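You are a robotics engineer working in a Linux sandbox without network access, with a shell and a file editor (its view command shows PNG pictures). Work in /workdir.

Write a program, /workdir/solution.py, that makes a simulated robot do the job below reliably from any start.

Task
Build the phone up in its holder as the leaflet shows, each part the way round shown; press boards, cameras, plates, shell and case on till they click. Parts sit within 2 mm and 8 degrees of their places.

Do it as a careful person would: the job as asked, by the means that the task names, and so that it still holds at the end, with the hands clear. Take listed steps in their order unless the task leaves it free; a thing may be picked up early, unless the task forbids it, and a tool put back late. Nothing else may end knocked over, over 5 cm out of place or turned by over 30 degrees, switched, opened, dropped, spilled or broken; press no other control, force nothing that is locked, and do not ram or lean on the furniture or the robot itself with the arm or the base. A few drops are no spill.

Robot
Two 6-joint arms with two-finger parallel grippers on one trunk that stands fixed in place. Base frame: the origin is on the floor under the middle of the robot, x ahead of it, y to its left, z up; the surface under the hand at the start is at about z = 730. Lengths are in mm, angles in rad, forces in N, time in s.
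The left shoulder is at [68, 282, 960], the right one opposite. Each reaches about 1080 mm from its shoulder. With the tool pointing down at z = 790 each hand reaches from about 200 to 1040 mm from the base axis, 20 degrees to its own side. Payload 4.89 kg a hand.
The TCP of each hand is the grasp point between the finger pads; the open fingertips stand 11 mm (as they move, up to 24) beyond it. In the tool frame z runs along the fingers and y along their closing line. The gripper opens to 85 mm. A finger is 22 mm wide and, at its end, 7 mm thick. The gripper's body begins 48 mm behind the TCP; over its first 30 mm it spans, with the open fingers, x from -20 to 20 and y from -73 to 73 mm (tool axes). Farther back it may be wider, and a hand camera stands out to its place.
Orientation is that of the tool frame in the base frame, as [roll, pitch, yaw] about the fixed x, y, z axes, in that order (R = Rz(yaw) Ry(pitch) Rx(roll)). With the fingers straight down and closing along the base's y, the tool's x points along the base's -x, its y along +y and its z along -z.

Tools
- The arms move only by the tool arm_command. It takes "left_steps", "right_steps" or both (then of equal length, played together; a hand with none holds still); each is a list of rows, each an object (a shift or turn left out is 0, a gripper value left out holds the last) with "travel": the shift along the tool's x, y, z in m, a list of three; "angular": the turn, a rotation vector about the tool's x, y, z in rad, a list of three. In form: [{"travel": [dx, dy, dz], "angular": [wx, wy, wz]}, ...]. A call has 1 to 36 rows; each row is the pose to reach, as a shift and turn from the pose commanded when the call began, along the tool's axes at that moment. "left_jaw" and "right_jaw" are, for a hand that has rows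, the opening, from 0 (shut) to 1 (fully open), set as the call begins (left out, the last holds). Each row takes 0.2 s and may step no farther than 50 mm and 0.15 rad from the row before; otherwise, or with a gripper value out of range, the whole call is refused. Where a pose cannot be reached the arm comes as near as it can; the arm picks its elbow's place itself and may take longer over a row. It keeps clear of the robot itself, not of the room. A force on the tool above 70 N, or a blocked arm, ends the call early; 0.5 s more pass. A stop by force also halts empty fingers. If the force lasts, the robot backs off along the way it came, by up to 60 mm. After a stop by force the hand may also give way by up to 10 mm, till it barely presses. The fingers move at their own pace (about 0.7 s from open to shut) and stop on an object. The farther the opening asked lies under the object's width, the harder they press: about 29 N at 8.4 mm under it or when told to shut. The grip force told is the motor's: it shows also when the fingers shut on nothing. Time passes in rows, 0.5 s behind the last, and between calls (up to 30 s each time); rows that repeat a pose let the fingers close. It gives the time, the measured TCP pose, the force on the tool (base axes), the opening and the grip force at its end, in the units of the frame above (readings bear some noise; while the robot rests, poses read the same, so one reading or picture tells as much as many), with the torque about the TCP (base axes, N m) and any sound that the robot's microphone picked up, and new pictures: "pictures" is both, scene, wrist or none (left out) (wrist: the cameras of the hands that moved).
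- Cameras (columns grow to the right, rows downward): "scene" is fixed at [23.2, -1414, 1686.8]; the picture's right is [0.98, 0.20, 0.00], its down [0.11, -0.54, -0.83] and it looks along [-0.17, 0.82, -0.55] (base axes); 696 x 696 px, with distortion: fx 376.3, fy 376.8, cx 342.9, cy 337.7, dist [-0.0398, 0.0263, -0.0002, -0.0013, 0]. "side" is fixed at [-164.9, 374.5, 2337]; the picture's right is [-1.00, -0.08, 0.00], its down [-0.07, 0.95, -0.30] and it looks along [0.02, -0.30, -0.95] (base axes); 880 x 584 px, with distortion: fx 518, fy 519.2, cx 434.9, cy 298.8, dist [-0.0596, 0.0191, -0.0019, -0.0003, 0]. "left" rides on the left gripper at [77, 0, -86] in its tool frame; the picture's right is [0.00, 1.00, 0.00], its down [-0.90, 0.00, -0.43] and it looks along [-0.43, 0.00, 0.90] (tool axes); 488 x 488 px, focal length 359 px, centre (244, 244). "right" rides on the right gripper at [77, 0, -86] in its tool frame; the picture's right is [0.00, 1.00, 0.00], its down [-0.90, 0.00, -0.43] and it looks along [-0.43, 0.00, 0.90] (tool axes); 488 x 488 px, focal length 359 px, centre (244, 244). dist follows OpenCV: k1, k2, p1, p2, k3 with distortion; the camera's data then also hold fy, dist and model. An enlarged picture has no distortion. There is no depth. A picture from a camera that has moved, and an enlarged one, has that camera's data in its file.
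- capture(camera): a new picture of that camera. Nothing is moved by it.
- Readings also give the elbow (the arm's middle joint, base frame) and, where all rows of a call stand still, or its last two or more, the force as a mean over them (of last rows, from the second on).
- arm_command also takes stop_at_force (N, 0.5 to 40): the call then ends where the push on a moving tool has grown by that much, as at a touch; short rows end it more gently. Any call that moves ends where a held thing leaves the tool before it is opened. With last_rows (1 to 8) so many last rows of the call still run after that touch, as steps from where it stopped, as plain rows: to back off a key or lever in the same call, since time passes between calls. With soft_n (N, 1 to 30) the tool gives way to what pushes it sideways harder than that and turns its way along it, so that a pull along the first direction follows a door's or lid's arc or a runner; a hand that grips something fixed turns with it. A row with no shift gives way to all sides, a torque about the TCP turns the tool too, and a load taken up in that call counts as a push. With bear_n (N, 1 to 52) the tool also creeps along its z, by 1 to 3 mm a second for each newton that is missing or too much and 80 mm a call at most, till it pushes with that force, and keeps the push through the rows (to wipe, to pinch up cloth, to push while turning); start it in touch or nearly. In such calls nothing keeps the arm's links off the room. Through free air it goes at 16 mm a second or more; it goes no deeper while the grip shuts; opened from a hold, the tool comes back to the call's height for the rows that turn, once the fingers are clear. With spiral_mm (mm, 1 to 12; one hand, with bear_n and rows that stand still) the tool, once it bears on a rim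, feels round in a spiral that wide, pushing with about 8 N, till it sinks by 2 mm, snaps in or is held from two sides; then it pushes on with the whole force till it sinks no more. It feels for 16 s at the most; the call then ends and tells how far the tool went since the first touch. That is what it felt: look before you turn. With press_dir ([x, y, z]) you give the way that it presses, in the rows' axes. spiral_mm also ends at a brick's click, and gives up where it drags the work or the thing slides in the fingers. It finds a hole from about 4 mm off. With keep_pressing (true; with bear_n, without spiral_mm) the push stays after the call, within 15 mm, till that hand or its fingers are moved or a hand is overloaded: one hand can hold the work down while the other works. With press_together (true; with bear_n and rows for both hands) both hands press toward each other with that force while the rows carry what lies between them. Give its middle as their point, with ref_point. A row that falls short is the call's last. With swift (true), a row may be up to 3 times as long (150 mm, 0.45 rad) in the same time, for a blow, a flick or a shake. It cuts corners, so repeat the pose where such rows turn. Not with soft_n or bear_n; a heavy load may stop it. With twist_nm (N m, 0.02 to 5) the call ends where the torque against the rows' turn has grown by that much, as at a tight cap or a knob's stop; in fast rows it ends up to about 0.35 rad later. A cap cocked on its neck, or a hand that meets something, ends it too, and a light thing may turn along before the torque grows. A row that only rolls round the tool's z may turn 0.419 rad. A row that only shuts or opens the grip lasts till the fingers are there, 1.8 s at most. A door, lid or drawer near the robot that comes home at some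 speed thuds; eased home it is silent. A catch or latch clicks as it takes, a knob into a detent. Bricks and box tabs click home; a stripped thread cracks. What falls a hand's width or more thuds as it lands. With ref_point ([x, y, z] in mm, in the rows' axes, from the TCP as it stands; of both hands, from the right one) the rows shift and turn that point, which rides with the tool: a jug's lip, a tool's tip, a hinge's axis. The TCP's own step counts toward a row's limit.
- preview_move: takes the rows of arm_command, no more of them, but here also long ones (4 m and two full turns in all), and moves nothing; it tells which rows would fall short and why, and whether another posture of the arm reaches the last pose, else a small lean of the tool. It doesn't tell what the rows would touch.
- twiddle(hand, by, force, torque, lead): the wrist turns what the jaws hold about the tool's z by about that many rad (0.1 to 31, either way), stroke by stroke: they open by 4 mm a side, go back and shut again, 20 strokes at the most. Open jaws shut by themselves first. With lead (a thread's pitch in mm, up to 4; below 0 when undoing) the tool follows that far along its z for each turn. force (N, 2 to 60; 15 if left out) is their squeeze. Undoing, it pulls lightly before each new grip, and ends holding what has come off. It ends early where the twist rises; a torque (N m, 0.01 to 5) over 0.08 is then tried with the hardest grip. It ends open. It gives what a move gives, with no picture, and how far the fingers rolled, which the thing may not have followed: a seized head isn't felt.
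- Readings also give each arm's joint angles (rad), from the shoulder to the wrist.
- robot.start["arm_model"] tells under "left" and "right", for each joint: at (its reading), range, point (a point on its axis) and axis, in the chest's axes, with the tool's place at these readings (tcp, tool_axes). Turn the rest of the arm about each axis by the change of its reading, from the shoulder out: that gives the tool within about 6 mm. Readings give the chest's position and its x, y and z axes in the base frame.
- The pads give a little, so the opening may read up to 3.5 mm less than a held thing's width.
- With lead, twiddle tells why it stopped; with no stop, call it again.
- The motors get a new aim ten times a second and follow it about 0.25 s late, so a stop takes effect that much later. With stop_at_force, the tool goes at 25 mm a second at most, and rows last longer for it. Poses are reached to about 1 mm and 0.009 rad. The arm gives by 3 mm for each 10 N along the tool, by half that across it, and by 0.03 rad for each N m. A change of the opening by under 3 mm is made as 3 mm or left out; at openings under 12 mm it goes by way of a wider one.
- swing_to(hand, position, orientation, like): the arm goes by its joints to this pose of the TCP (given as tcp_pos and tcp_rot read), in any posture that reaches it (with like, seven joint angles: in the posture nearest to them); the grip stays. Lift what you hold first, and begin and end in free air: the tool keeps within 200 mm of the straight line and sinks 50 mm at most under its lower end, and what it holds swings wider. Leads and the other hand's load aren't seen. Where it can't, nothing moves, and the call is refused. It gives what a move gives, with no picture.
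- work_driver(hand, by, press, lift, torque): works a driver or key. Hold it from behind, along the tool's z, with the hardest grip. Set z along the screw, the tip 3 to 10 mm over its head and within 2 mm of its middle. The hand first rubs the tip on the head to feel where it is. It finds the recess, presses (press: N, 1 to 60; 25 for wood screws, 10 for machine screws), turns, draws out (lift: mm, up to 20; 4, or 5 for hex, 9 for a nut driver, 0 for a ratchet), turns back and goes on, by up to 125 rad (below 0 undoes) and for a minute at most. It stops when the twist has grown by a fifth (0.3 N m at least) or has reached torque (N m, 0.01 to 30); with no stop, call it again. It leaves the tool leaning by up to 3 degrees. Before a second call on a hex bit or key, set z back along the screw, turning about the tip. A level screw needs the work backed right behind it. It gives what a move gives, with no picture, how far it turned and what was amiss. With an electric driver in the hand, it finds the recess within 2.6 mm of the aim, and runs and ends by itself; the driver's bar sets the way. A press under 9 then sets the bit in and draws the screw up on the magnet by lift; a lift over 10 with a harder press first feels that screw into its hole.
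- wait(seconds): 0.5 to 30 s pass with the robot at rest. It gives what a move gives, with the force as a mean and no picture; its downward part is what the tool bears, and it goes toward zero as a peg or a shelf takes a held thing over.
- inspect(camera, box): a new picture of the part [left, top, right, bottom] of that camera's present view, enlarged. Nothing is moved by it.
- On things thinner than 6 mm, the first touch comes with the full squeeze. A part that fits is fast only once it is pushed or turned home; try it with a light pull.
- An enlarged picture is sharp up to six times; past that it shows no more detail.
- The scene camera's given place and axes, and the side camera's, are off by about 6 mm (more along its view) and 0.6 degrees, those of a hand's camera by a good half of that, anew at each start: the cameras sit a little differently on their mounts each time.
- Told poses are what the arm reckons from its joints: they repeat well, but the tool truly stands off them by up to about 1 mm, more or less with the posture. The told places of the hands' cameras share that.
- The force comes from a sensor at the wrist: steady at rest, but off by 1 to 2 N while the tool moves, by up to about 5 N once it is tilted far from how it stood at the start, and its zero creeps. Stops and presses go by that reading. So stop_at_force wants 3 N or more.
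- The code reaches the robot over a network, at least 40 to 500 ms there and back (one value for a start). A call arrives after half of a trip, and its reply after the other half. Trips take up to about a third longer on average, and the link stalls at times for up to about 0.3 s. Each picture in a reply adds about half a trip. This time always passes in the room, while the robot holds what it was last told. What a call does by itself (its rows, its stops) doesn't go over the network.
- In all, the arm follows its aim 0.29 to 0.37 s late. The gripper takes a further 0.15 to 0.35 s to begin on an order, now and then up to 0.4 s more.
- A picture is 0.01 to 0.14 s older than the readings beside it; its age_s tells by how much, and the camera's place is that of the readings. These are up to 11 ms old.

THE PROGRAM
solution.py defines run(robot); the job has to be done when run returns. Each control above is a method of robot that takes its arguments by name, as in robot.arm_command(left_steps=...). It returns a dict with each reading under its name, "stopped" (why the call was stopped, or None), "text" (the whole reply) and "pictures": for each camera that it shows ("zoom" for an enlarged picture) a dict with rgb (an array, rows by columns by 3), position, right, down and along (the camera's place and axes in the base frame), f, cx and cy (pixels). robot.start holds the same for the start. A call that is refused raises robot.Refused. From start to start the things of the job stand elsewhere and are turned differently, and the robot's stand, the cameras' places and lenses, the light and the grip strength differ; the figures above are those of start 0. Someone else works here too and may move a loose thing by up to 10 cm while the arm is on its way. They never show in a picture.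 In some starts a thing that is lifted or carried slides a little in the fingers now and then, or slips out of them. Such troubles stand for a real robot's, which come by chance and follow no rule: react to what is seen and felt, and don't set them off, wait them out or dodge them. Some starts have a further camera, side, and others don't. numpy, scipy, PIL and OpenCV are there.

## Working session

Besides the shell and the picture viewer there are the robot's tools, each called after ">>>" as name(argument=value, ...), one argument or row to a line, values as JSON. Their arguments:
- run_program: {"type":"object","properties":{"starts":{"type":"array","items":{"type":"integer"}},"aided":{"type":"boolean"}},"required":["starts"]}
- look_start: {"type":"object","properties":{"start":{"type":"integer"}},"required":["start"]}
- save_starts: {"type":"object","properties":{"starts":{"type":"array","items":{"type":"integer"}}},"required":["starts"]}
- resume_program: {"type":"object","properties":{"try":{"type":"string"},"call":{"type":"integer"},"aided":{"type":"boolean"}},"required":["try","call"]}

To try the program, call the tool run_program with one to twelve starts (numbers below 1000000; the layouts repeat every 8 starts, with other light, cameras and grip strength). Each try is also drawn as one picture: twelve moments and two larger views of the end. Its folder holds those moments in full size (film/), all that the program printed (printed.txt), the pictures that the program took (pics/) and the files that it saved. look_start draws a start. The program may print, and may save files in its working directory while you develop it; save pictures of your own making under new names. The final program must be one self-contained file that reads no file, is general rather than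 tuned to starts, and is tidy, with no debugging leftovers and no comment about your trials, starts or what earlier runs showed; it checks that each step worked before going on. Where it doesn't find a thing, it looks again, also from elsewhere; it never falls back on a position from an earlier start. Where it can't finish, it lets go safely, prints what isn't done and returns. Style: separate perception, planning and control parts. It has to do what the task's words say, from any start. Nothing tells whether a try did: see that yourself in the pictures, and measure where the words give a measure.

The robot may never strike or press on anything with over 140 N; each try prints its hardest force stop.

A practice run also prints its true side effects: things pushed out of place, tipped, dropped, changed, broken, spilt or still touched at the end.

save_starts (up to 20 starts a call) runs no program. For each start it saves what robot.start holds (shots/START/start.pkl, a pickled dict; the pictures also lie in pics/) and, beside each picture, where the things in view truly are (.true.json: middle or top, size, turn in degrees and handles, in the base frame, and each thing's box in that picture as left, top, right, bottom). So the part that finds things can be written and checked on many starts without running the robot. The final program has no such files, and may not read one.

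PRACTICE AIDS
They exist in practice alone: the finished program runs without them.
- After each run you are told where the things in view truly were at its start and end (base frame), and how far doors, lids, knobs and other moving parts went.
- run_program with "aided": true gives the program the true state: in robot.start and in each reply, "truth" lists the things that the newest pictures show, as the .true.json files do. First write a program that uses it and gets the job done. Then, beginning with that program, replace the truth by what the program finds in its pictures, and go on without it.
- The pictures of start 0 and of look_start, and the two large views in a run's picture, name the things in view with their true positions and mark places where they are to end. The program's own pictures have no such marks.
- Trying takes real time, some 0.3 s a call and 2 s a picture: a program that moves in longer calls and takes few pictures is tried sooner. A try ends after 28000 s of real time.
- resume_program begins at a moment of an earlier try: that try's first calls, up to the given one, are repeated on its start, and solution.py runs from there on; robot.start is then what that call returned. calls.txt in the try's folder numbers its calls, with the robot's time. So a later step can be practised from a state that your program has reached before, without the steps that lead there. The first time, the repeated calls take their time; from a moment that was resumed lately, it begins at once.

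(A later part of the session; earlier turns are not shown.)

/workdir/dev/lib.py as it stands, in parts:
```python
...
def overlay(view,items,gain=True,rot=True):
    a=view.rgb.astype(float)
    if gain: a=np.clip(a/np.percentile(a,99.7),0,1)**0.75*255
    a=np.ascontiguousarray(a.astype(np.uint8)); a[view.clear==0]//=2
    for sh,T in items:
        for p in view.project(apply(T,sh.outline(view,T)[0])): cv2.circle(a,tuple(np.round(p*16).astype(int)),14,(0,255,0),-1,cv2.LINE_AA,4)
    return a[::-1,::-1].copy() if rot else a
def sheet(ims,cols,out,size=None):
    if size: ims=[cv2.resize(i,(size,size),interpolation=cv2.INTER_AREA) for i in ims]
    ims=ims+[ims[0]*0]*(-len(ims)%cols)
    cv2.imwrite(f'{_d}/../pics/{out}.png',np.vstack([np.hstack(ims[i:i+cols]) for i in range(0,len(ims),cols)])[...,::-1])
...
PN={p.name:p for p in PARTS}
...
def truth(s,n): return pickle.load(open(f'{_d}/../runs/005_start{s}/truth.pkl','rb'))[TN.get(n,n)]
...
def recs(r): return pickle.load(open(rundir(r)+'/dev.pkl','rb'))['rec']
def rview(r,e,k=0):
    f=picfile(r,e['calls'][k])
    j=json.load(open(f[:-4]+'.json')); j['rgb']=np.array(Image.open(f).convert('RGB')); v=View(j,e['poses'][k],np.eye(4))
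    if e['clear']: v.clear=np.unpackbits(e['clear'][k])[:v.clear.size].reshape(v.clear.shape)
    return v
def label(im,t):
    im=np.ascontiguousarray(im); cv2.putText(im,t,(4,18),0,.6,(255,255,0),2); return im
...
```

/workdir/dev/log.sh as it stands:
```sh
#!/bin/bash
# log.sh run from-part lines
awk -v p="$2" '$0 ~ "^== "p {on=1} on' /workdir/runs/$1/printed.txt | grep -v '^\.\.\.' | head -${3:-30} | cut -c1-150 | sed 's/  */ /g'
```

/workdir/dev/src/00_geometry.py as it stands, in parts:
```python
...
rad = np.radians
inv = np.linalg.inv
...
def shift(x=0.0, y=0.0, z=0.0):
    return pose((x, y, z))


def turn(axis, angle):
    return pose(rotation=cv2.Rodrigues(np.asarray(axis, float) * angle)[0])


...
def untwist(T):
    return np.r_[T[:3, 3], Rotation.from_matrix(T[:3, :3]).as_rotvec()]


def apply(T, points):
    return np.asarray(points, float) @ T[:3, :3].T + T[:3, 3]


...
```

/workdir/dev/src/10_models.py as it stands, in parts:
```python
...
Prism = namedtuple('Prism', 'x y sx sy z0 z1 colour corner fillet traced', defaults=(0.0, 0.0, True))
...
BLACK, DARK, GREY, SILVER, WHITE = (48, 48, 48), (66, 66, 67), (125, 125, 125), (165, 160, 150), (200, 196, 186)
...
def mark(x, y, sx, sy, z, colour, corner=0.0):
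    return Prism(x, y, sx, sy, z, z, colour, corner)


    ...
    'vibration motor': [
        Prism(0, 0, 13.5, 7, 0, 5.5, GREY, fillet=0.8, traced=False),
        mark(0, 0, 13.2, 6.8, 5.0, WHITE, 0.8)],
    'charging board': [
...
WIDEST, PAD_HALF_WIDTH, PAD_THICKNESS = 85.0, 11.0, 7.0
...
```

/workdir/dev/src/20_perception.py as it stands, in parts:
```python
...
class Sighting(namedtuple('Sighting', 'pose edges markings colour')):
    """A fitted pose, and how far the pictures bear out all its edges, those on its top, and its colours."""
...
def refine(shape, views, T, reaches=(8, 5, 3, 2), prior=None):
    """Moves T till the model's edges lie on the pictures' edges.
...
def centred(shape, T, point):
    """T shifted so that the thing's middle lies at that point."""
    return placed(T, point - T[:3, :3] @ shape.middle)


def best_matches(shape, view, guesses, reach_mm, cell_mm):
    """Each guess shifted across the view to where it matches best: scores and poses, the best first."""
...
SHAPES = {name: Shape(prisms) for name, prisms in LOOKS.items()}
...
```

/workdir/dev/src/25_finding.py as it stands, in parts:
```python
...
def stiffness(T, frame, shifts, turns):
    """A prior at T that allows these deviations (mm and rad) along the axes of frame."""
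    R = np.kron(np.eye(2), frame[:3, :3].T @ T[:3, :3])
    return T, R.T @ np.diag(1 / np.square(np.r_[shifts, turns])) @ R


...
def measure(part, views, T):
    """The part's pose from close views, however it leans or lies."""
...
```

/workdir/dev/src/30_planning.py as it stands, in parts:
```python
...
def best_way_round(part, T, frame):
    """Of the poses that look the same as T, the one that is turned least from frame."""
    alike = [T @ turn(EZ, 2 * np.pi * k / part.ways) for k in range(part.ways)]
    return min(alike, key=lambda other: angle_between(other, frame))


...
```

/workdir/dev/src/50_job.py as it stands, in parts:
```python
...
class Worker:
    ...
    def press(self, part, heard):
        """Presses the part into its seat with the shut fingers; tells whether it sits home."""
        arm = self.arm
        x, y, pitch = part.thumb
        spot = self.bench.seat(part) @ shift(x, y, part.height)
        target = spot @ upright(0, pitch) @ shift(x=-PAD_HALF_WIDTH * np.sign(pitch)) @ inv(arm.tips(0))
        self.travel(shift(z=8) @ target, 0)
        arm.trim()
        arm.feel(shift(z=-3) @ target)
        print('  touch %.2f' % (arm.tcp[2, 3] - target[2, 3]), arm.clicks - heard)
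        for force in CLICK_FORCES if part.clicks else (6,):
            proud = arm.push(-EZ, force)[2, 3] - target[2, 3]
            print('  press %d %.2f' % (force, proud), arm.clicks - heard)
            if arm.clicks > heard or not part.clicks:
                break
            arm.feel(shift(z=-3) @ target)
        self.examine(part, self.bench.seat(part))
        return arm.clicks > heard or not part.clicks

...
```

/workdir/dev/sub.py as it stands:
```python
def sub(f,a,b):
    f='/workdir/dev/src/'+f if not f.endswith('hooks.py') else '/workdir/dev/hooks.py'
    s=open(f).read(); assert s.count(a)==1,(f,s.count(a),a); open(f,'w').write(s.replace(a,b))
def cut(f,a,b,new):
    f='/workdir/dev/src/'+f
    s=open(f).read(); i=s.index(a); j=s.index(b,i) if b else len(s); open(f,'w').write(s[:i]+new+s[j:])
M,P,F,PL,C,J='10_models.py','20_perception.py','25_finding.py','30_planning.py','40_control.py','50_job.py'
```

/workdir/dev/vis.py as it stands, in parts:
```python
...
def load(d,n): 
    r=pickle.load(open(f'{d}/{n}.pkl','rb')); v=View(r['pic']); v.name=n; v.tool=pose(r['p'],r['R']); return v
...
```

```bash
cd /workdir/dev; ./log.sh 010_start1 charging 40; python3 - <<'E'
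import pickle
t=pickle.load(open('../runs/005_start8/truth.pkl','rb'))
for k,v in t.items(): print(k,{a:b for a,b in v.items() if a not in('name','box','boxes')})
E
```

```text
== charging board (call 251, cpu 40)
 #257 measure 0.78/0.73 [ 40.3 154.6 -12.9] [-22.4 -0.1 0.3]
 plan 1.9 w 22.1 slack 2.5 at [ 0. -0.7 -1.4] pick -90/10 -> [-140. 255. -10.] -90/12
 #260 follow 0.69/0.59 [ 0.42 -0.03 0.03] [-0.8 -0.3 -0.1] open 26.7
 #264 in_hand 0.50/0.36 [-0.25 -0.28 -0.08] [-1.2 -1.3 -1.4] open 22.0
 #267 in_hand 0.55/0.43 [-0.04 0.03 0.03] [-0. -0.4 0.1] open 22.0
 drop 0.0 left -0.1 [0. 0.8 0.7] [ 0.31 -0.19 -0.1 ]
 #272 in_hand 0.51/0.46 [-0. -0. 0.04] [-0.1 -0.3 0.1] open 22.0
 #279 measure 0.79/0.69 [-139.2 255.7 -10.2] [ 0. -0. 1.2]
 plan 6.9 w 18.8 slack 2.5 at [10.5 0. -1.4] pick 1/0 -> [-13. -51. 3.] 0/0
 #282 follow 0.78/0.65 [-0.21 -0.3 -0.06] [-0. -0.2 -0. ] open 23.9
 #286 in_hand 0.71/0.45 [ 0.13 -0.1 0.05] [-0.3 -1.9 -0.2] open 18.3
 #289 in_hand 0.73/0.51 [-0.02 -0.02 0.02] [0.1 0.1 0. ] open 18.3
 drop 7.1 left 0.0 [-0.7 0.8 0.8] [1. 0.11 7.1 ]
 #294 in_hand 0.71/0.54 [ 0.01 0.01 -0.01] [-0.1 -0. -0.1] open 18.3
 #301 measure 0.74/0.53 seat [-0.43 -0.08 1.07] [-0. -0. -0.]
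 touch 8.25 0
 #306 stopped in row 2 (left hand): the held thing left the tool; the commanded pose is now the measured one
 press 22 8.05 0
 press 31 7.95 0
 press 40 8.15 0
 #320 measure 0.72/0.55 seat [-0.35 -0.04 1.11] [-0. -0. -0.]
 #324 measure 0.72/0.55 seat [-0.62 -0.22 1.74] [-0. -0. -0.1]
 touch 8.15 0
 press 22 8.05 0
 press 31 8.05 0
 press 40 8.15 0
 #343 measure 0.73/0.52 seat [-0.25 -0.31 1.28] [-0. -0. -0.1]
 #347 measure 0.71/0.56 seat [-0.34 -0.09 1.11] [-0. -0. -0.]
 touch 8.35 0
 press 22 8.15 0
 press 31 8.25 0
 press 40 8.15 0
 #366 measure 0.71/0.56 seat [-0.4 -0.25 1.6 ] [-0. -0. -0.1]
 #370 measure 0.72/0.55 seat [-0.39 -0.01 1.34] [-0. -0. -0.1]
 touch 8.15 0
 press 22 7.85 0
 press 31 7.85 0
 press 40 8.05 0
 #389 measure 0.73/0.54 seat [-0.28 -0.3 1.39] [-0. -0. -0.1]
earpiece {'centre': [583.0, 247.0, 736.0], 'size': [7.0, 15.0, 5.0], 'yaw': -97.0, 'tilt': 0, 'foot_top_z': [733.0, 738.0]}
loudspeaker {'centre': [481.0, 217.0, 736.0], 'size': [19.0, 25.0, 6.0], 'yaw': -92.0, 'tilt': 0, 'foot_top_z': [733.0, 739.0]}
lithium battery {'centre': [630.0, -165.0, 743.0], 'size': [63.0, 51.0, 6.0], 'yaw': -90.0, 'tilt': 0, 'foot_top_z': [740.0, 746.0]}
sim carrier {'centre': [630.0, -250.0, 741.0], 'size': [15.0, 23.0, 2.0], 'yaw': -90.0, 'tilt': 0, 'foot_top_z': [740.0, 742.0]}
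main board {'centre': [530.0, 195.0, 741.0], 'size': [26.0, 34.0, 3.0], 'yaw': -90.0, 'tilt': 0, 'foot_top_z': [740.0, 743.0]}
board shield {'centre': [602.0, 197.0, 739.0], 'size': [26.0, 34.0, 1.0], 'yaw': -95.0, 'tilt': 18, 'foot_top_z': [733.0, 745.0]}
large camera {'centre': [440.0, 195.0, 744.0], 'size': [14.0, 14.0, 7.0], 'yaw': -90.0, 'tilt': 0, 'foot_top_z': [740.0, 747.0]}
small camera {'centre': [530.0, 140.0, 743.0], 'size': [10.0, 10.0, 7.0], 'yaw': -90.0, 'tilt': 0, 'foot_top_z': [740.0, 747.0]}
charging board {'centre': [606.0, 156.0, 739.0], 'size': [19.0, 22.0, 4.0], 'yaw': -92.0, 'tilt': 24, 'foot_top_z': [733.0, 744.0]}
antenna plate {'centre': [530.0, 255.0, 741.0], 'size': [19.0, 49.0, 1.0], 'yaw': -90.0, 'tilt': 0, 'foot_top_z': [740.0, 741.0]}
rear shell {'centre': [440.0, -200.0, 743.0], 'size': [128.0, 57.0, 6.0], 'yaw': -90.0, 'tilt': 0, 'foot_top_z': [740.0, 746.0]}
bumper case {'centre': [536.0, -212.0, 745.0], 'size': [132.0, 61.0, 11.0], 'yaw': -96.0, 'tilt': 0, 'foot_top_z': [740.0, 751.0]}
precision driver {'centre': [662.0, 387.0, 795.0], 'size': [12.0, 12.0, 122.0], 'yaw': -90.0, 'tilt': 1, 'foot_top_z': [734.0, 856.0]}
vibration motor {'centre': [440.0, 140.0, 743.0], 'size': [7.0, 14.0, 6.0], 'yaw': -90.0, 'tilt': 0, 'foot_top_z': [740.0, 746.0]}
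phone chassis {'centre': [580.0, 0.0, 755.0], 'size': [128.0, 57.0, 10.0], 'yaw': -90.0, 'tilt': 0, 'foot_top_z': [750.0, 760.0]}
```

View /workdir/runs/010_start1/film.png

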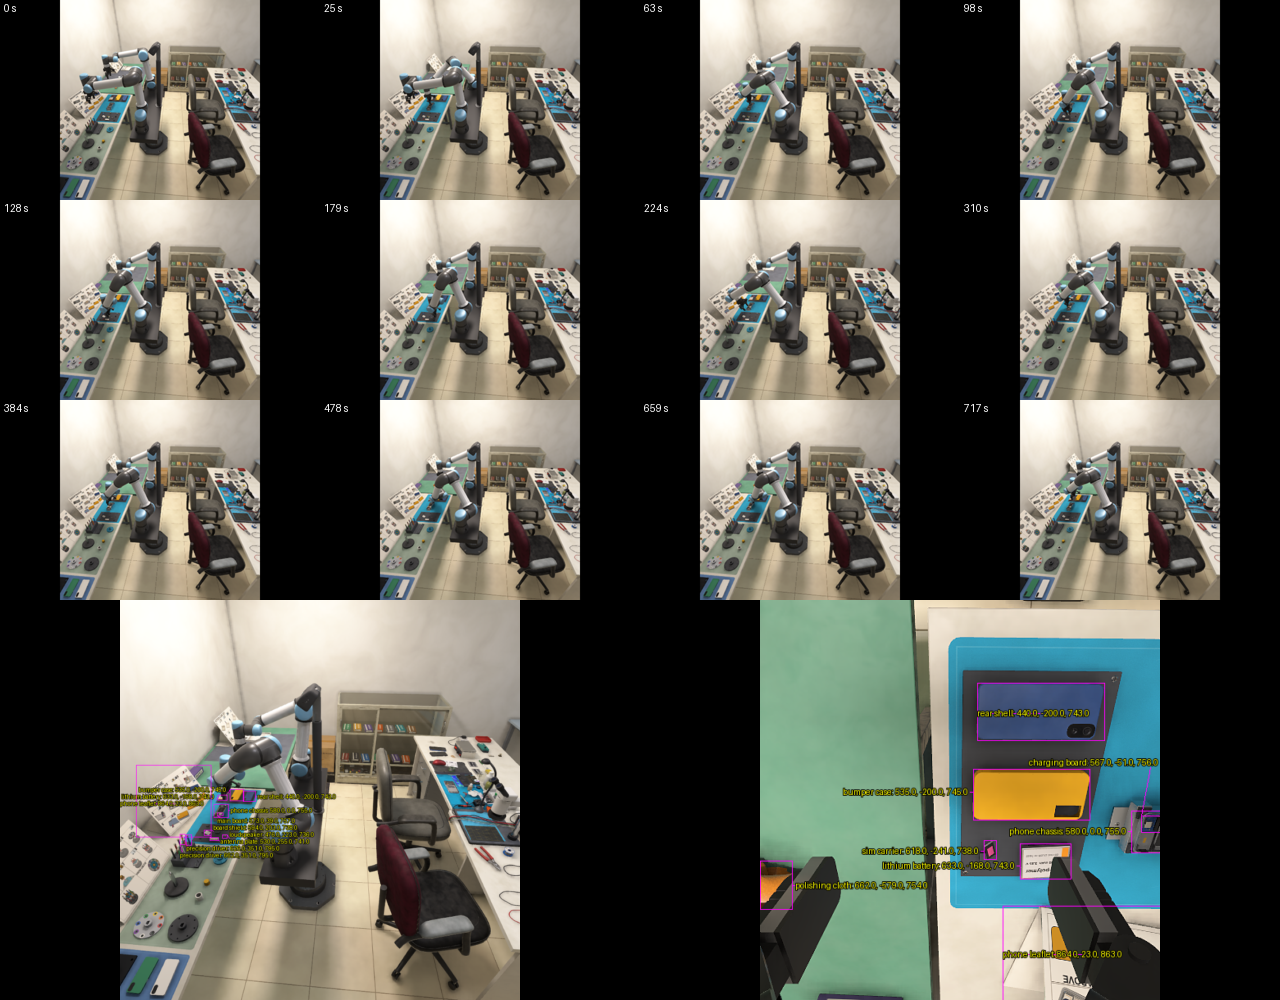

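```bash
cd /workdir/dev; cat t_fit.py | head -30; cat t_meas.py; cat > t_v.py <<'E'
from lib import *
ims=[]
for r in ('010_start0','010_start1','010_start2','010_start4'):
    es=[e for e in recs(r) if e['part']=='vibration motor']
    e=es[0]
    for k in (0,1): ims.append(label(overlay(rview(r,e,k),[]),r[-1]))
    e=[e for e in es if e['kind']=='in_hand'][0]; ims.append(overlay(rview(r,e,0),[]))
sheet(ims,3,'a',400)
E
python3 t_v.py
```

```text
from lib import *
cal=pickle.load(open('cal.pkl','rb')); out={}; ims=[]
for n in NAMES:
    sh=SHAPES[n]; t0=time.time(); line=[]
    for s in range(8,16):
        t=truth(s,n); V=tviews(s,n,cal)
        T=turn(EZ,rad(t['yaw']+90))
        if t['tilt']>170: T=T@turn(EX,np.pi)
        T=centred(sh,T,np.array(t['centre']))
        f=stereo_fit(sh,V,leanings(sh,T,[0],rad([15,28])))
        out[s,n]=f.pose
        line.append('%.2f/%.2f t%.0f/%d'%(f.edges,f.colour,np.degrees(tilt(f.pose)),t['tilt']))
        if s==9: ims.append(overlay(V[2],[(sh,f.pose)]))
    print(n[:9].ljust(9),' | '.join(line),'%.1fs'%((time.time()-t0)/8))
pickle.dump(out,open('fits.pkl','wb')); sheet(ims,5,'a',380)
from lib import *
cal=pickle.load(open('cal.pkl','rb')); fits=pickle.load(open('fits.pkl','rb'))
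for p in PARTS:
    line=[]; t0=time.time()
    for s in range(8,16):
        t=truth(s,p.name); sh=SHAPES[p.name]; T=centred(sh,turn(EZ,rad(t['yaw']+94)),np.array(t['centre'])+[1,-1,2])
        f=measure(p,tviews(s,p.name,cal,(0,1)),T); z=corners_of(f.pose@part_solids(p))[:,2].min()-cal[s,p.side[0]][1][2,3]
        line.append('%.2f t%.0f/%d z%.1f'%(f.score(),np.degrees(tilt(f.pose)),t['tilt'],z-min((-17,-10),key=lambda l:abs(l-z))))
    print(p.name[:7],'|'.join(line),'%.1fs'%((time.time()-t0)/8))
```

View /workdir/pics/a.png

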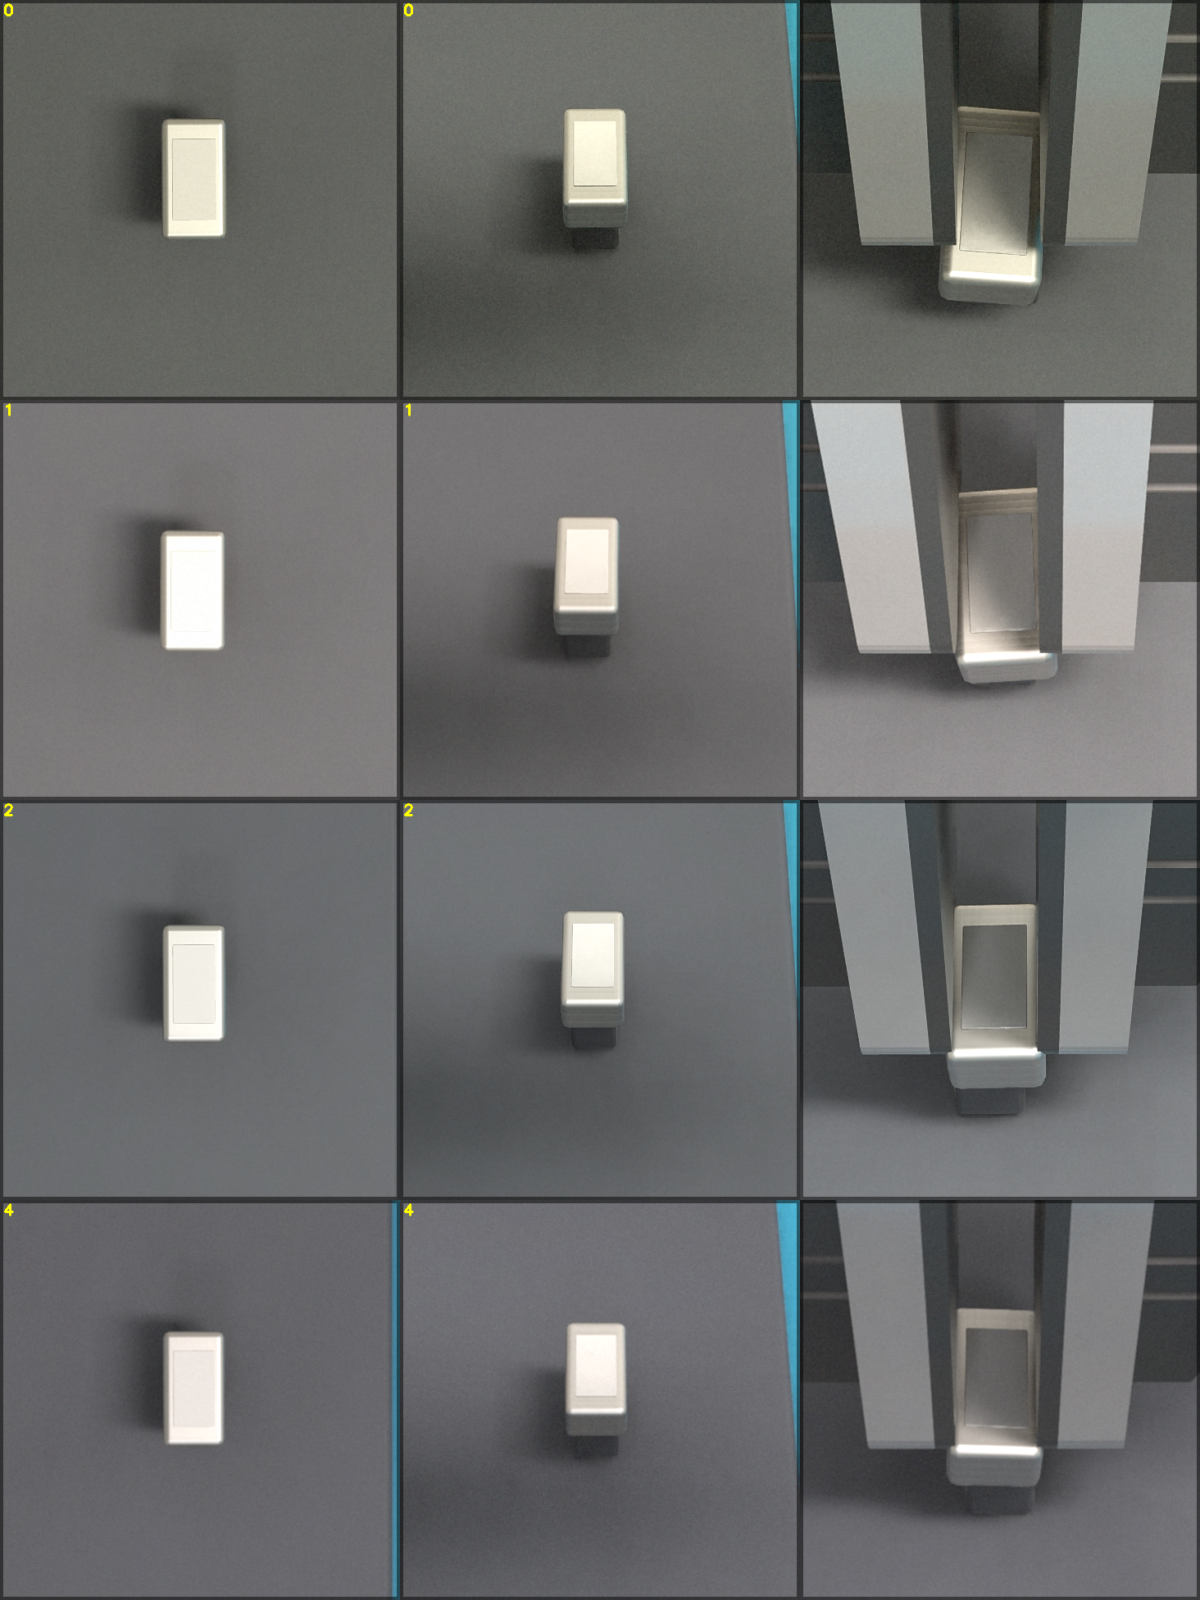

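```bash
cd /workdir/dev; cat t_dims.py | head -40; python3 - <<'E'
from sub import *
sub(M,"""        Prism(0, 0, 13.5, 7, 0, 5.5, GREY, fillet=0.8, traced=False),
        mark(0, 0, 13.2, 6.8, 5.0, WHITE, 0.8)],""","""        Prism(0, 0, 13.5, 7.1, 0, 5.45, SILVER, fillet=0.8),
        mark(0, 0, 9.4, 4.9, 5.5, WHITE)],""")
sub(J,"shift(x=-PAD_HALF_WIDTH * np.sign(pitch))","shift(x=PAD_HALF_WIDTH * np.sign(pitch))")
E
cat > t_v.py <<'E'
from lib import *
ims=[]; p=PN['vibration motor']; sh=SHAPES[p.name]
for r in ['010_start%d'%i for i in (0,1,2,3,4,6,7)]:
    es=[e for e in recs(r) if e['part']=='vibration motor']
    for e in [e for e in es if e['kind']=='measure'][:3]:
        V=[rview(r,e,k) for k in (0,1)]
        f=measure(p,V,e['T']); x=untwist(inv(e['chassis'])@best_way_round(p,f.pose,e['chassis']))
        print(r,e['calls'],'%.2f %.2f %.2f'%f[1:],x[:3],np.degrees(x[3:]).round(1))
        if r[-1] in '024': ims+=[overlay(v,[(sh,f.pose)])[100:-100,100:-100] for v in V]
sheet(ims,6,'a',250)
E
python3 t_v.py
```

```text
from lib import *
cal=pickle.load(open('cal.pkl','rb')); fits=pickle.load(open('fits.pkl','rb'))
F=['x','y','sx','sy','z0','z1','fillet']
for n in sys.argv[1:] or NAMES:
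    pr=list(LOOKS[n]); data=[]
    for s in range(8,16):
        t=truth(s,n); T=fits[s,n]
        if t['tilt']>170: continue
        if t['tilt']==0: T=centred(SHAPES[n],levelled(T),apply(T,SHAPES[n].middle))
        for v in tviews(s,n,cal): data.append([v,T.copy(),t['tilt']==0])
    K=len(pr); p0=np.array([[getattr(p,f) for f in F] for p in pr],float); P=p0.copy()
    # parameter ties
    cols=[]
    def col(*items): 
        c=np.zeros((K,7))
        for k,f,w in items: c[k,F.index(f)]=w
        cols.append(c.ravel())
    marks=[k for k,p in enumerate(pr) if p.z0==p.z1]
    for k,p in enumerate(pr):
        if k and n in('board shield','antenna plate'): continue
        if k and n not in ('large camera','small camera','earpiece','vibration motor','loudspeaker'): col((k,'x',1)); col((k,'y',1))
        if p.corner*2==p.sx or 'camera' in n: col((k,'sx',1),(k,'sy',1))
        else: col((k,'sx',1)); col((k,'sy',1))
        if p.z0!=p.z1:
            if k==0: col((0,'z1',1),*[(j,'z0',1) for j in range(1,K) if pr[j].z0==p.z1],*[(j,'z1',1) for j in range(1,K) if pr[j].z1==p.z1])
            elif n!='SIM carrier': col((k,'z1',1))
            if p.fillet: col((k,'fillet',1))
    if n in('board shield','antenna plate'):
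        col(*[(k,'x',pr[k].x/10) for k in marks]); col(*[(k,'y',pr[k].y/10) for k in marks]); col(*[(k,f,1) for k in marks for f in('sx','sy')])
    B=np.array(cols).T
    for it,reach in enumerate([7,6,5,4,3,3,2.5,2,2,2]):
        pr=[p._replace(**dict(zip(F,map(float,r)))) for p,r in zip(pr,P)]
        pr=[p._replace(corner=p.sx/2) if o.corner*2==o.sx else p for p,o in zip(pr,LOOKS[n])]
        sh=Shape(pr); rows=[];rhs=[];W=[]; N=B.shape[1]+6*len(data)
        for j,(v,T,flat) in enumerate(data):
            idx=sh.outline(v,T)[2]; pts,found,nr,w=trace(sh,v,T,reach)
            M=v.inverse@T; q=apply(M,pts); miss=((found-v.project(apply(T,pts)))*nr).sum(1)
            pull=np.c_[nr,-(nr*q[:,:2]).sum(1)/q[:,2]]*v.f/q[:,2:]@M[:3,:3]
            J=np.zeros((len(pts),N)); J[:,B.shape[1]+6*j:][:,:6]=np.c_[pull,np.cross(pts,pull)]
            Jp=np.zeros((len(pts),K,7))
010_start0 [157, 159] 0.71 0.71 0.83 [-140.35  139.75  -10.87] [ 0.   0.  -0.2]
010_start0 [179, 181] 0.68 0.60 0.70 [19.   29.65  4.69] [  0.3 -13.5   1.1]
010_start0 [183, 185] 0.62 0.40 0.74 [18.54 29.54  4.72] [-0.  -0.   0.7]
010_start1 [179, 181] 0.67 0.49 0.85 [-139.99  140.18  -10.97] [ 0.  -0.  -0.1]
010_start1 [201, 203] 0.68 0.45 0.84 [19.41 28.85  6.56] [ -3.2 -16.6   0.4]
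010_start1 [211, 213] 0.60 0.41 0.81 [18.51 28.72  9.21] [ 0.  -0.   0.3]
010_start2 [157, 159] 0.71 0.74 0.89 [-140.09  139.9   -10.34] [0.  0.  0.2]
010_start2 [179, 181] 0.59 0.45 0.70 [19.91 29.46  2.49] [ -1.1 -21.8   1.2]
010_start2 [192, 194] 0.37 0.33 0.79 [19.46 20.35 -2.39] [-18.3   0.2   0.6]
010_start3 [157, 159] 0.66 0.64 0.88 [-139.3   140.85  -10.63] [ 2.   1.2 -0.2]
010_start3 [179, 181] 0.54 0.37 0.84 [19.23 29.59  3.79] [-0.  -0.  -1.7]
010_start3 [192, 194] 0.60 0.36 0.83 [19.6  29.74  3.84] [-0.  -0.  -1.2]
010_start4 [157, 159] 0.64 0.54 0.88 [-138.93  140.22  -10.75] [ 0.  -0.  -0.2]
010_start4 [179, 181] 0.67 0.00 0.87 [21.85 28.78  8.09] [  -6.4 -115.2   -0.9]
010_start4 [183, 185] 0.57 0.53 0.69 [16.22 29.34  8.85] [ 2.7 26.1 -7.9]
010_start6 [207, 209] 0.72 0.77 0.89 [-139.22  140.43   -9.85] [ 0.   0.  -0.4]
010_start6 [229, 231] 0.90 0.81 0.72 [17.13 29.16 11.54] [  -0.3 -120.6    0. ]
010_start6 [238, 240] 0.84 0.73 0.80 [16.96 29.15 12.24] [  -0.4 -120.5   -1.3]
010_start7 [201, 203] 0.64 0.56 0.73 [-139.58  140.14  -10.35] [ 0.  -0.  -0.2]
010_start7 [223, 225] 0.70 0.45 0.78 [17.74 29.18  5.69] [-2.1 24.   0.9]
010_start7 [236, 238] 0.64 0.27 0.80 [18.16 29.17  5.06] [-0.  27.6  0.3]
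```

View /workdir/pics/a.png

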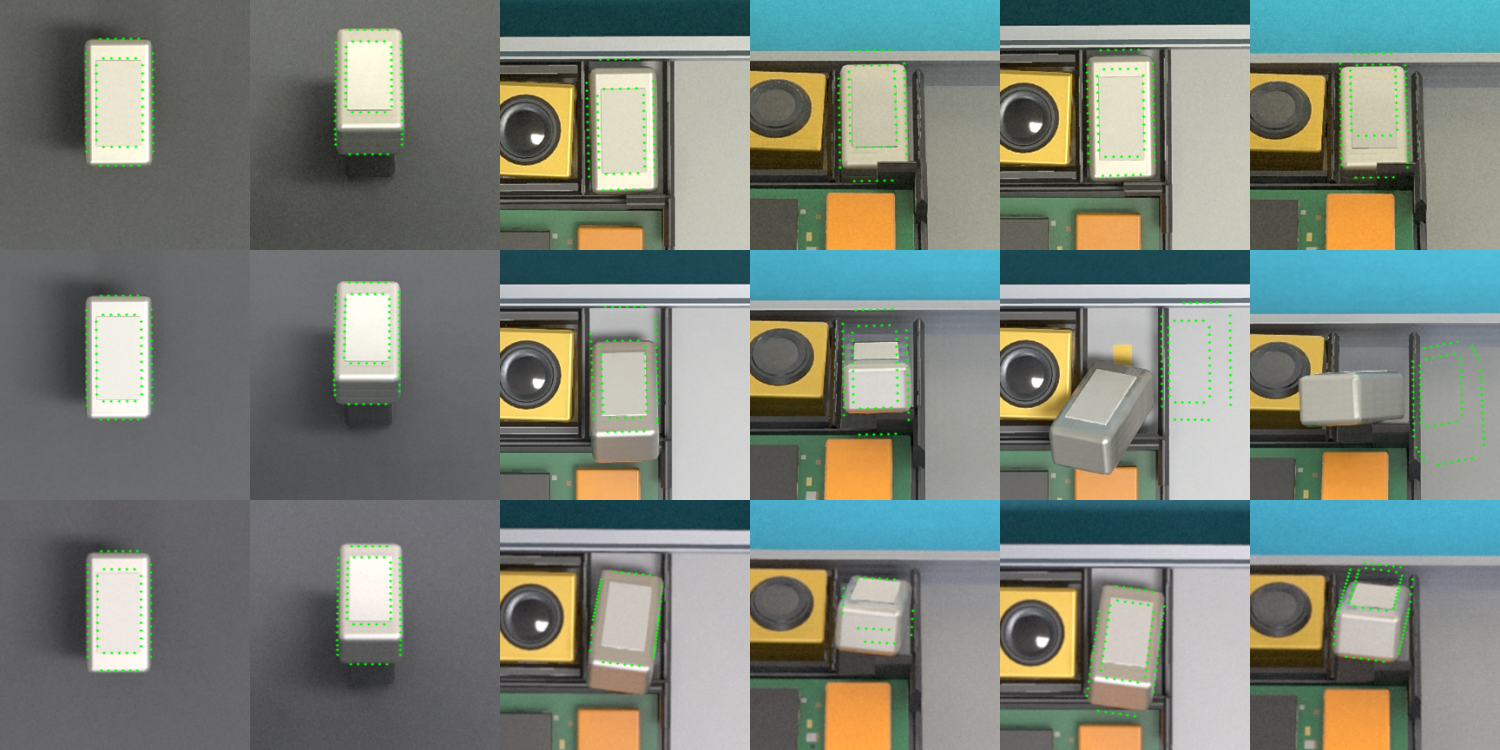

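```bash
cd /workdir/dev; for s in 0 1 2 3 4 5 6 7; do awk '/^== /{printf "\n%s %s:",$2,$3} /touch /{printf " t%s",$2} /  press /{printf " %s:%s(%s)",$2,$3,$4}' ../runs/010_start$s/printed.txt | cut -c1-90 | grep -v charging | tr '\n' '|'; echo; done; grep -h "in_hand" ../runs/010_start*/printed.txt | awk '{gsub(/[\[\]]/," "); if (($4^2+$5^2+$6^2)>0.5) print}' | head -40; grep -h Trying ../runs/010*/printed.txt | sort | uniq -c
```

```text
|main board: t1.75 22:0.65(1)|large camera: t1.45 22:-0.05(1)|small camera: t1.25 22:-0.15(1)|vibration motor:|
|main board: t1.55 22:-0.15(1)|large camera: t1.45 22:0.15(1)|small camera: t1.25 22:-0.35(1)|vibration motor: t4.35 6:4.25(0)|earpiece (call: t-0.15 6:-0.15(0)|
|main board: t1.95 22:0.15(1)|large camera: t1.35 22:0.15(1)|small camera: t1.35 22:-0.35(1)|vibration motor:|
|main board: t1.85 22:0.65(1)|large camera: t1.45 22:0.05(1)|small camera: t1.65 22:-0.15(1)|vibration motor: t0.25 6:0.25(0)|earpiece (call: t0.15 6:0.05(0)|
|main board: t1.55 22:0.05(1)|large camera: t1.55 22:0.05(1)|small camera: t1.15 22:-0.35(1)|vibration motor:|
|main board: t1.75 22:0.45(1)|large camera:|
|main board: t1.75 22:0.45(1)|large camera: t1.55 22:-0.05(1)|small camera: t1.35 22:-0.45(1)|vibration motor:|
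|main board: t1.55 22:0.45(1)|large camera: t1.25 22:-0.25(1)|small camera: t1.15 22:-0.55(1)|vibration motor: t-0.05 6:-0.05(0)|earpiece (call: t-0.25 6:-0.25(0)|
 #90 in_hand 0.60/0.74   0.45 -0.03  0.57    0.1  0.  -0.3  open 13.7
 #136 in_hand 0.63/0.53  -0.04 -4.99 -4.52   -4.2 -0.4 -0.1  open 10.3
 #166 in_hand 0.64/0.42   2.29  0.13 -2.88     2.4 -14.9  -2.3  open 7.2
 #158 in_hand 0.58/0.53   0.28 -5.92 -5.3     3.8 -1.1 -1.7  open 10.4
 #196 in_hand 0.63/0.43   0.33 -1.89  1.44   -0.9 -7.8 -0.9  open 7.1
 #166 in_hand 0.84/0.51   4.78 -0.06 -6.     -1.5 -7.2 -0.3  open 7.1
 #131 in_hand 0.61/0.43   0.01  1.09 -0.47    0.8 -0.5 -0.1  open 9.9
 #166 in_hand 0.60/0.39   1.51  0.46 -1.29    1.7 -8.1  0.1  open 7.1
 #166 in_hand 0.79/0.48   3.3   0.01 -4.23    1.2 -5.2 -1.3  open 7.3
 #196 in_hand 0.80/0.81   3.59 -0.23 -0.3     0.2 12.9 -0.   open 7.3
 #128 in_hand 0.59/0.43   0.04 -5.07 -3.71   -2.  -0.5  0.4  open 10.4
 #153 in_hand 0.94/0.45  -0.16 -5.24  4.4    9.2 0.5 1.2  open 9.9
 #216 in_hand 0.66/0.48   0.73 -0.08  0.14   -0.2 -2.4  1.1  open 7.3
 #219 in_hand 0.84/0.44   3.76  0.07 -5.43    0.2 10.5  0.2  open 7.3
 #265 in_hand 0.72/0.27   1.56 -0.24 -9.79   -1.3 24.2  0.   open 7.3
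 #52 in_hand 0.57/0.37   0.55 -0.1   0.49   -3.5 -0.6  0.7  open 26.0
 #112 in_hand 0.49/0.65   7.93 -0.09 -5.33    -1.  -25.5  -0.9  open 13.6
 #115 in_hand 0.48/0.57   0.71  0.02 -0.4    -0.  -5.6 -0.1  open 13.6
 #319 in_hand 0.71/0.56   1.96  0.2  -2.11    0.6 -2.  -0.6  open 18.9
      1 Trying again: the earpiece is not seen in the fingers.
      1 Trying again: the fingers did not close on the large camera.
      4 Trying again: the fingers did not close on the vibration motor.
      5 Trying again: the vibration motor no longer lies where it was.
      8 Trying again: there is no way to grip the large camera.
     20 Trying again: there is no way to grip the vibration motor.
```

```bash
cd /workdir/dev; cat > t_hand.py <<'E'
from lib import *
def two(part, view, T, tool):
    shape = SHAPES[part.name]
    firm = stiffness(T, tool, (1, 1, 0.3), (0.02, 0.03, 0.02))
    still = refine(shape, [view], T, (14, 9, 6, 4, 3), firm)
    middle = apply(T, shape.middle)
    guesses = [centred(shape, turn(tool[:3, 1], a) @ T, middle + d * tool[:3, 2])
               for a in rad([0, -7, 7, -15, 15, -25, 25]) for d in (-2, 0, 2, 5)]
    loose = [refine(shape, [view], G, (10, 6, 4, 3), stiffness(G, tool, (5, 5, 2), (0.05, 0.2, 0.03)))
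             for _, G in best_matches(shape, view, guesses, 8, np.clip(shape.radius / 40, 0.3, 1))[:3]]
    return still, max(loose, key=Sighting.score)
for r in ['010_start%d'%i for i in (0,1,2,3,7)]:
    R=recs(r); ref=None
    for i,e in enumerate(R):
        if e['kind']=='follow': ref=None
        if e['kind']!='in_hand': continue
        p=PN[e['part']]; v=rview(r,e)
        if ref is None:
            if e['part']=='vibration motor' and r[-1] in '01' : continue
            ref=inv(e['tool'])@two(p,v,e['T'],e['tool'])[0].pose; print('\n',r[-1],p.name[:7],end=' ')
        T=e['tool']@ref; a,b=two(p,v,T,e['tool']); d=(inv(e['tool'])@b.pose)[:3,3]-ref[:3,3]
        c=two(p,v,e['tool']@shift(2,0,0)@ref,e['tool'])[0]
        print('| %.2f/%.2f %.2f/%.2f %4.1f,%4.1f (%.2f/%.2f)'%(a.edges,a.markings,b.edges,b.markings,d[0],d[2],c.edges,c.markings),end=' ')
E
python3 t_hand.py
```

```text
 0 main bo | 0.61/0.61 0.61/0.61 -0.2, 0.3 (0.49/0.49) | 0.62/0.62 0.62/0.62 -0.3, 0.4 (0.42/0.42) | 0.62/0.62 0.68/0.68 -0.7, 0.8 (0.49/0.49) 
 0 large c | 0.42/0.25 0.60/0.58  0.6,-0.5 (0.24/0.22) | 0.42/0.23 0.59/0.60  1.0,-1.2 (0.29/0.22) | 0.33/0.37 0.60/0.53 -2.4, 2.9 (0.31/0.26) 
 0 small c | 0.54/0.94 0.62/0.85  1.0,-1.4 (0.35/0.34) | 0.58/0.93 0.60/0.87  0.4,-0.6 (0.38/0.25) | 0.50/0.89 0.63/0.36 -4.5, 6.0 (0.34/0.30) 
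 1 main bo | 0.70/0.70 0.69/0.69 -0.8, 1.0 (0.51/0.51) | 0.68/0.68 0.67/0.67 -0.4, 0.5 (0.56/0.56) | 0.71/0.71 0.68/0.68 -0.9, 1.2 (0.53/0.53) 
 1 main bo | 0.66/0.66 0.66/0.66  0.0,-0.1 (0.41/0.41) | 0.64/0.64 0.68/0.68 -0.6, 0.6 (0.41/0.41) | 0.59/0.59 0.67/0.67 -0.5, 0.5 (0.46/0.46) 
 1 large c | 0.63/0.62 0.63/0.62  0.0,-0.0 (0.26/0.28) | 0.61/0.60 0.61/0.60  0.4,-0.6 (0.29/0.29) | 0.53/0.61 0.57/0.59 -2.0, 2.4 (0.32/0.27) 
 1 small c | 0.44/0.85 0.54/0.55 -3.5, 4.8 (0.26/0.27) | 0.47/0.86 0.54/0.56 -3.5, 4.9 (0.31/0.22) | 0.45/0.84 0.52/0.52 -3.5, 4.8 (0.41/0.32) 
 1 earpiec | 0.63/0.96 0.66/0.97 -0.2, 0.2 (0.43/0.66) | 0.61/0.95 0.64/0.96  0.3,-0.4 (0.42/0.66) | 0.59/0.94 0.63/0.97  0.0,-0.1 (0.42/0.66) 
 1 chargin | 0.50/0.50 0.54/0.54 -2.2, 3.0 (0.33/0.33) | 0.55/0.55 0.57/0.57  0.7,-0.9 (0.27/0.27) | 0.52/0.52 0.54/0.54  1.5,-2.0 (0.31/0.31) 
 1 chargin | 0.71/0.71 0.71/0.71 -0.4, 0.3 (0.53/0.53) | 0.73/0.73 0.73/0.73 -0.0, 0.1 (0.45/0.45) | 0.71/0.71 0.72/0.72 -0.3, 0.1 (0.53/0.53) 
 2 main bo | 0.71/0.71 0.71/0.71 -0.2, 0.2 (0.41/0.41) | 0.66/0.66 0.66/0.66 -0.1, 0.2 (0.42/0.42) | 0.66/0.66 0.66/0.66 -0.2, 0.3 (0.52/0.52) 
 2 large c | 0.65/0.64 0.65/0.64  0.1,-0.2 (0.29/0.31) | 0.57/0.61 0.58/0.59  0.6,-1.0 (0.30/0.28) | 0.55/0.61 0.59/0.50 -3.1, 4.1 (0.33/0.28) 
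 2 small c | 0.58/0.91 0.60/0.86  0.4,-0.6 (0.27/0.22) | 0.59/0.89 0.62/0.82  0.4,-0.6 (0.26/0.21) | 0.52/0.91 0.56/0.65 -2.8, 4.0 (0.30/0.18) 
 2 vibrati | 0.54/0.72 0.55/0.56 -1.2, 1.1 (0.40/0.54) | 0.47/0.61 0.52/0.60 -1.6, 1.1 (0.44/0.52) | 0.54/0.62 0.57/0.60 -5.4, 2.9 (0.47/0.54) 
 3 main bo | 0.64/0.64 0.68/0.68 -0.4, 0.2 (0.47/0.47) | 0.62/0.62 0.66/0.66 -0.6, 0.4 (0.50/0.50) | 0.61/0.61 0.61/0.61 -0.1, 0.1 (0.42/0.42) 
 3 large c | 0.66/0.65 0.66/0.65  0.1,-0.2 (0.26/0.27) | 0.58/0.59 0.60/0.58  0.6,-0.9 (0.28/0.24) | 0.52/0.60 0.56/0.53 -4.5, 4.8 (0.31/0.25) 
 3 small c | 0.49/0.89 0.56/0.73  1.4,-1.9 (0.28/0.29) | 0.21/0.29 0.61/0.85  1.2, 0.2 (0.61/0.80) | 0.38/0.27 0.57/0.61 -3.2, 6.2 (0.52/0.68) 
 3 vibrati | 0.37/0.18 0.45/0.41 -1.7, 2.2 (0.38/0.64) | 0.36/0.28 0.37/0.49  7.7, 6.0 (0.25/0.26) | 0.36/0.40 0.37/0.44  7.8, 5.9 (0.28/0.19) 
 3 earpiec | 0.38/0.49 0.61/0.95  0.4,-0.5 (0.37/0.53) | 0.45/0.50 0.64/0.98 -0.0, 0.0 (0.44/0.77) | 0.44/0.49 0.66/0.96 -0.4, 0.5 (0.41/0.52) 
 3 chargin | 0.60/0.60 0.64/0.64 -1.6, 2.2 (0.34/0.34) | 0.65/0.65 0.66/0.66 -1.6, 2.3 (0.37/0.37) | 0.64/0.64 0.64/0.64 -0.9, 1.3 (0.42/0.42) 
 3 chargin | 0.76/0.76 0.76/0.76  0.0,-0.0 (0.49/0.49) | 0.73/0.73 0.73/0.73  0.3,-0.0 (0.46/0.46) | 0.71/0.71 0.72/0.72  0.1,-0.0 (0.51/0.51) 
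 7 main bo | 0.61/0.61 0.67/0.67 -0.1,-0.2 (0.46/0.46) | 0.61/0.61 0.67/0.67 -0.2,-0.1 (0.49/0.49) | 0.58/0.58 0.67/0.67 -0.2,-0.0 (0.43/0.43) 
 7 large c | 0.60/0.58 0.61/0.60  0.2,-0.3 (0.24/0.24) | 0.56/0.59 0.59/0.58  0.7,-1.0 (0.27/0.23) | 0.50/0.61 0.52/0.53 -3.9, 4.2 (0.27/0.21) 
 7 large c | 0.30/0.36 0.51/0.47 -6.7, 5.9 (0.29/0.27) | 0.29/0.35 0.53/0.50 -1.6, 0.2 (0.24/0.26) | 0.28/0.34 0.49/0.44 -6.7, 5.9 (0.25/0.27) 
 7 large c | 0.62/0.61 0.62/0.61 -0.0, 0.0 (0.28/0.27) | 0.56/0.58 0.57/0.57  0.4,-0.7 (0.25/0.26) | 0.58/0.61 0.55/0.59 -0.3, 0.3 (0.25/0.24) 
 7 small c | 0.52/0.97 0.63/0.54 -3.2, 6.0 (0.27/0.23) | 0.50/0.98 0.59/0.76  0.9,-1.8 (0.33/0.23) | 0.54/0.72 0.55/0.64 -1.6, 1.4 (0.27/0.26) 
 7 vibrati | 0.47/0.61 0.58/0.76 -0.3, 0.2 (0.40/0.52) | 0.37/0.38 0.49/0.51 -0.1,-0.1 (0.43/0.43) | 0.44/0.48 0.53/0.56 -0.6, 1.3 (0.44/0.41) 
 7 earpiec | 0.59/0.90 0.62/0.90 -0.1, 0.1 (0.46/0.73) | 0.58/0.92 0.63/0.88 -0.1, 0.2 (0.46/0.73) | 0.61/0.88 0.60/0.86 -0.0, 0.3 (0.44/0.68) 
 7 earpiec | 0.58/0.81 0.61/0.85  0.5,-0.6 (0.49/0.60) | 0.54/0.79 0.57/0.85 -0.2, 0.2 (0.40/0.55) 
 7 chargin | 0.61/0.61 0.71/0.71 -1.6, 2.0 (0.31/0.31) | 0.51/0.51 0.54/0.54 -2.1, 2.9 (0.31/0.31) | 0.55/0.55 0.68/0.68 -1.0, 1.6 (0.33/0.33) 
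 7 chargin | 0.72/0.72 0.72/0.72  0.2,-0.3 (0.52/0.52) | 0.70/0.70 0.70/0.70  0.5,-0.4 (0.47/0.47) | 0.68/0.68 0.72/0.72  0.2,-0.3 (0.49/0.49) 
```

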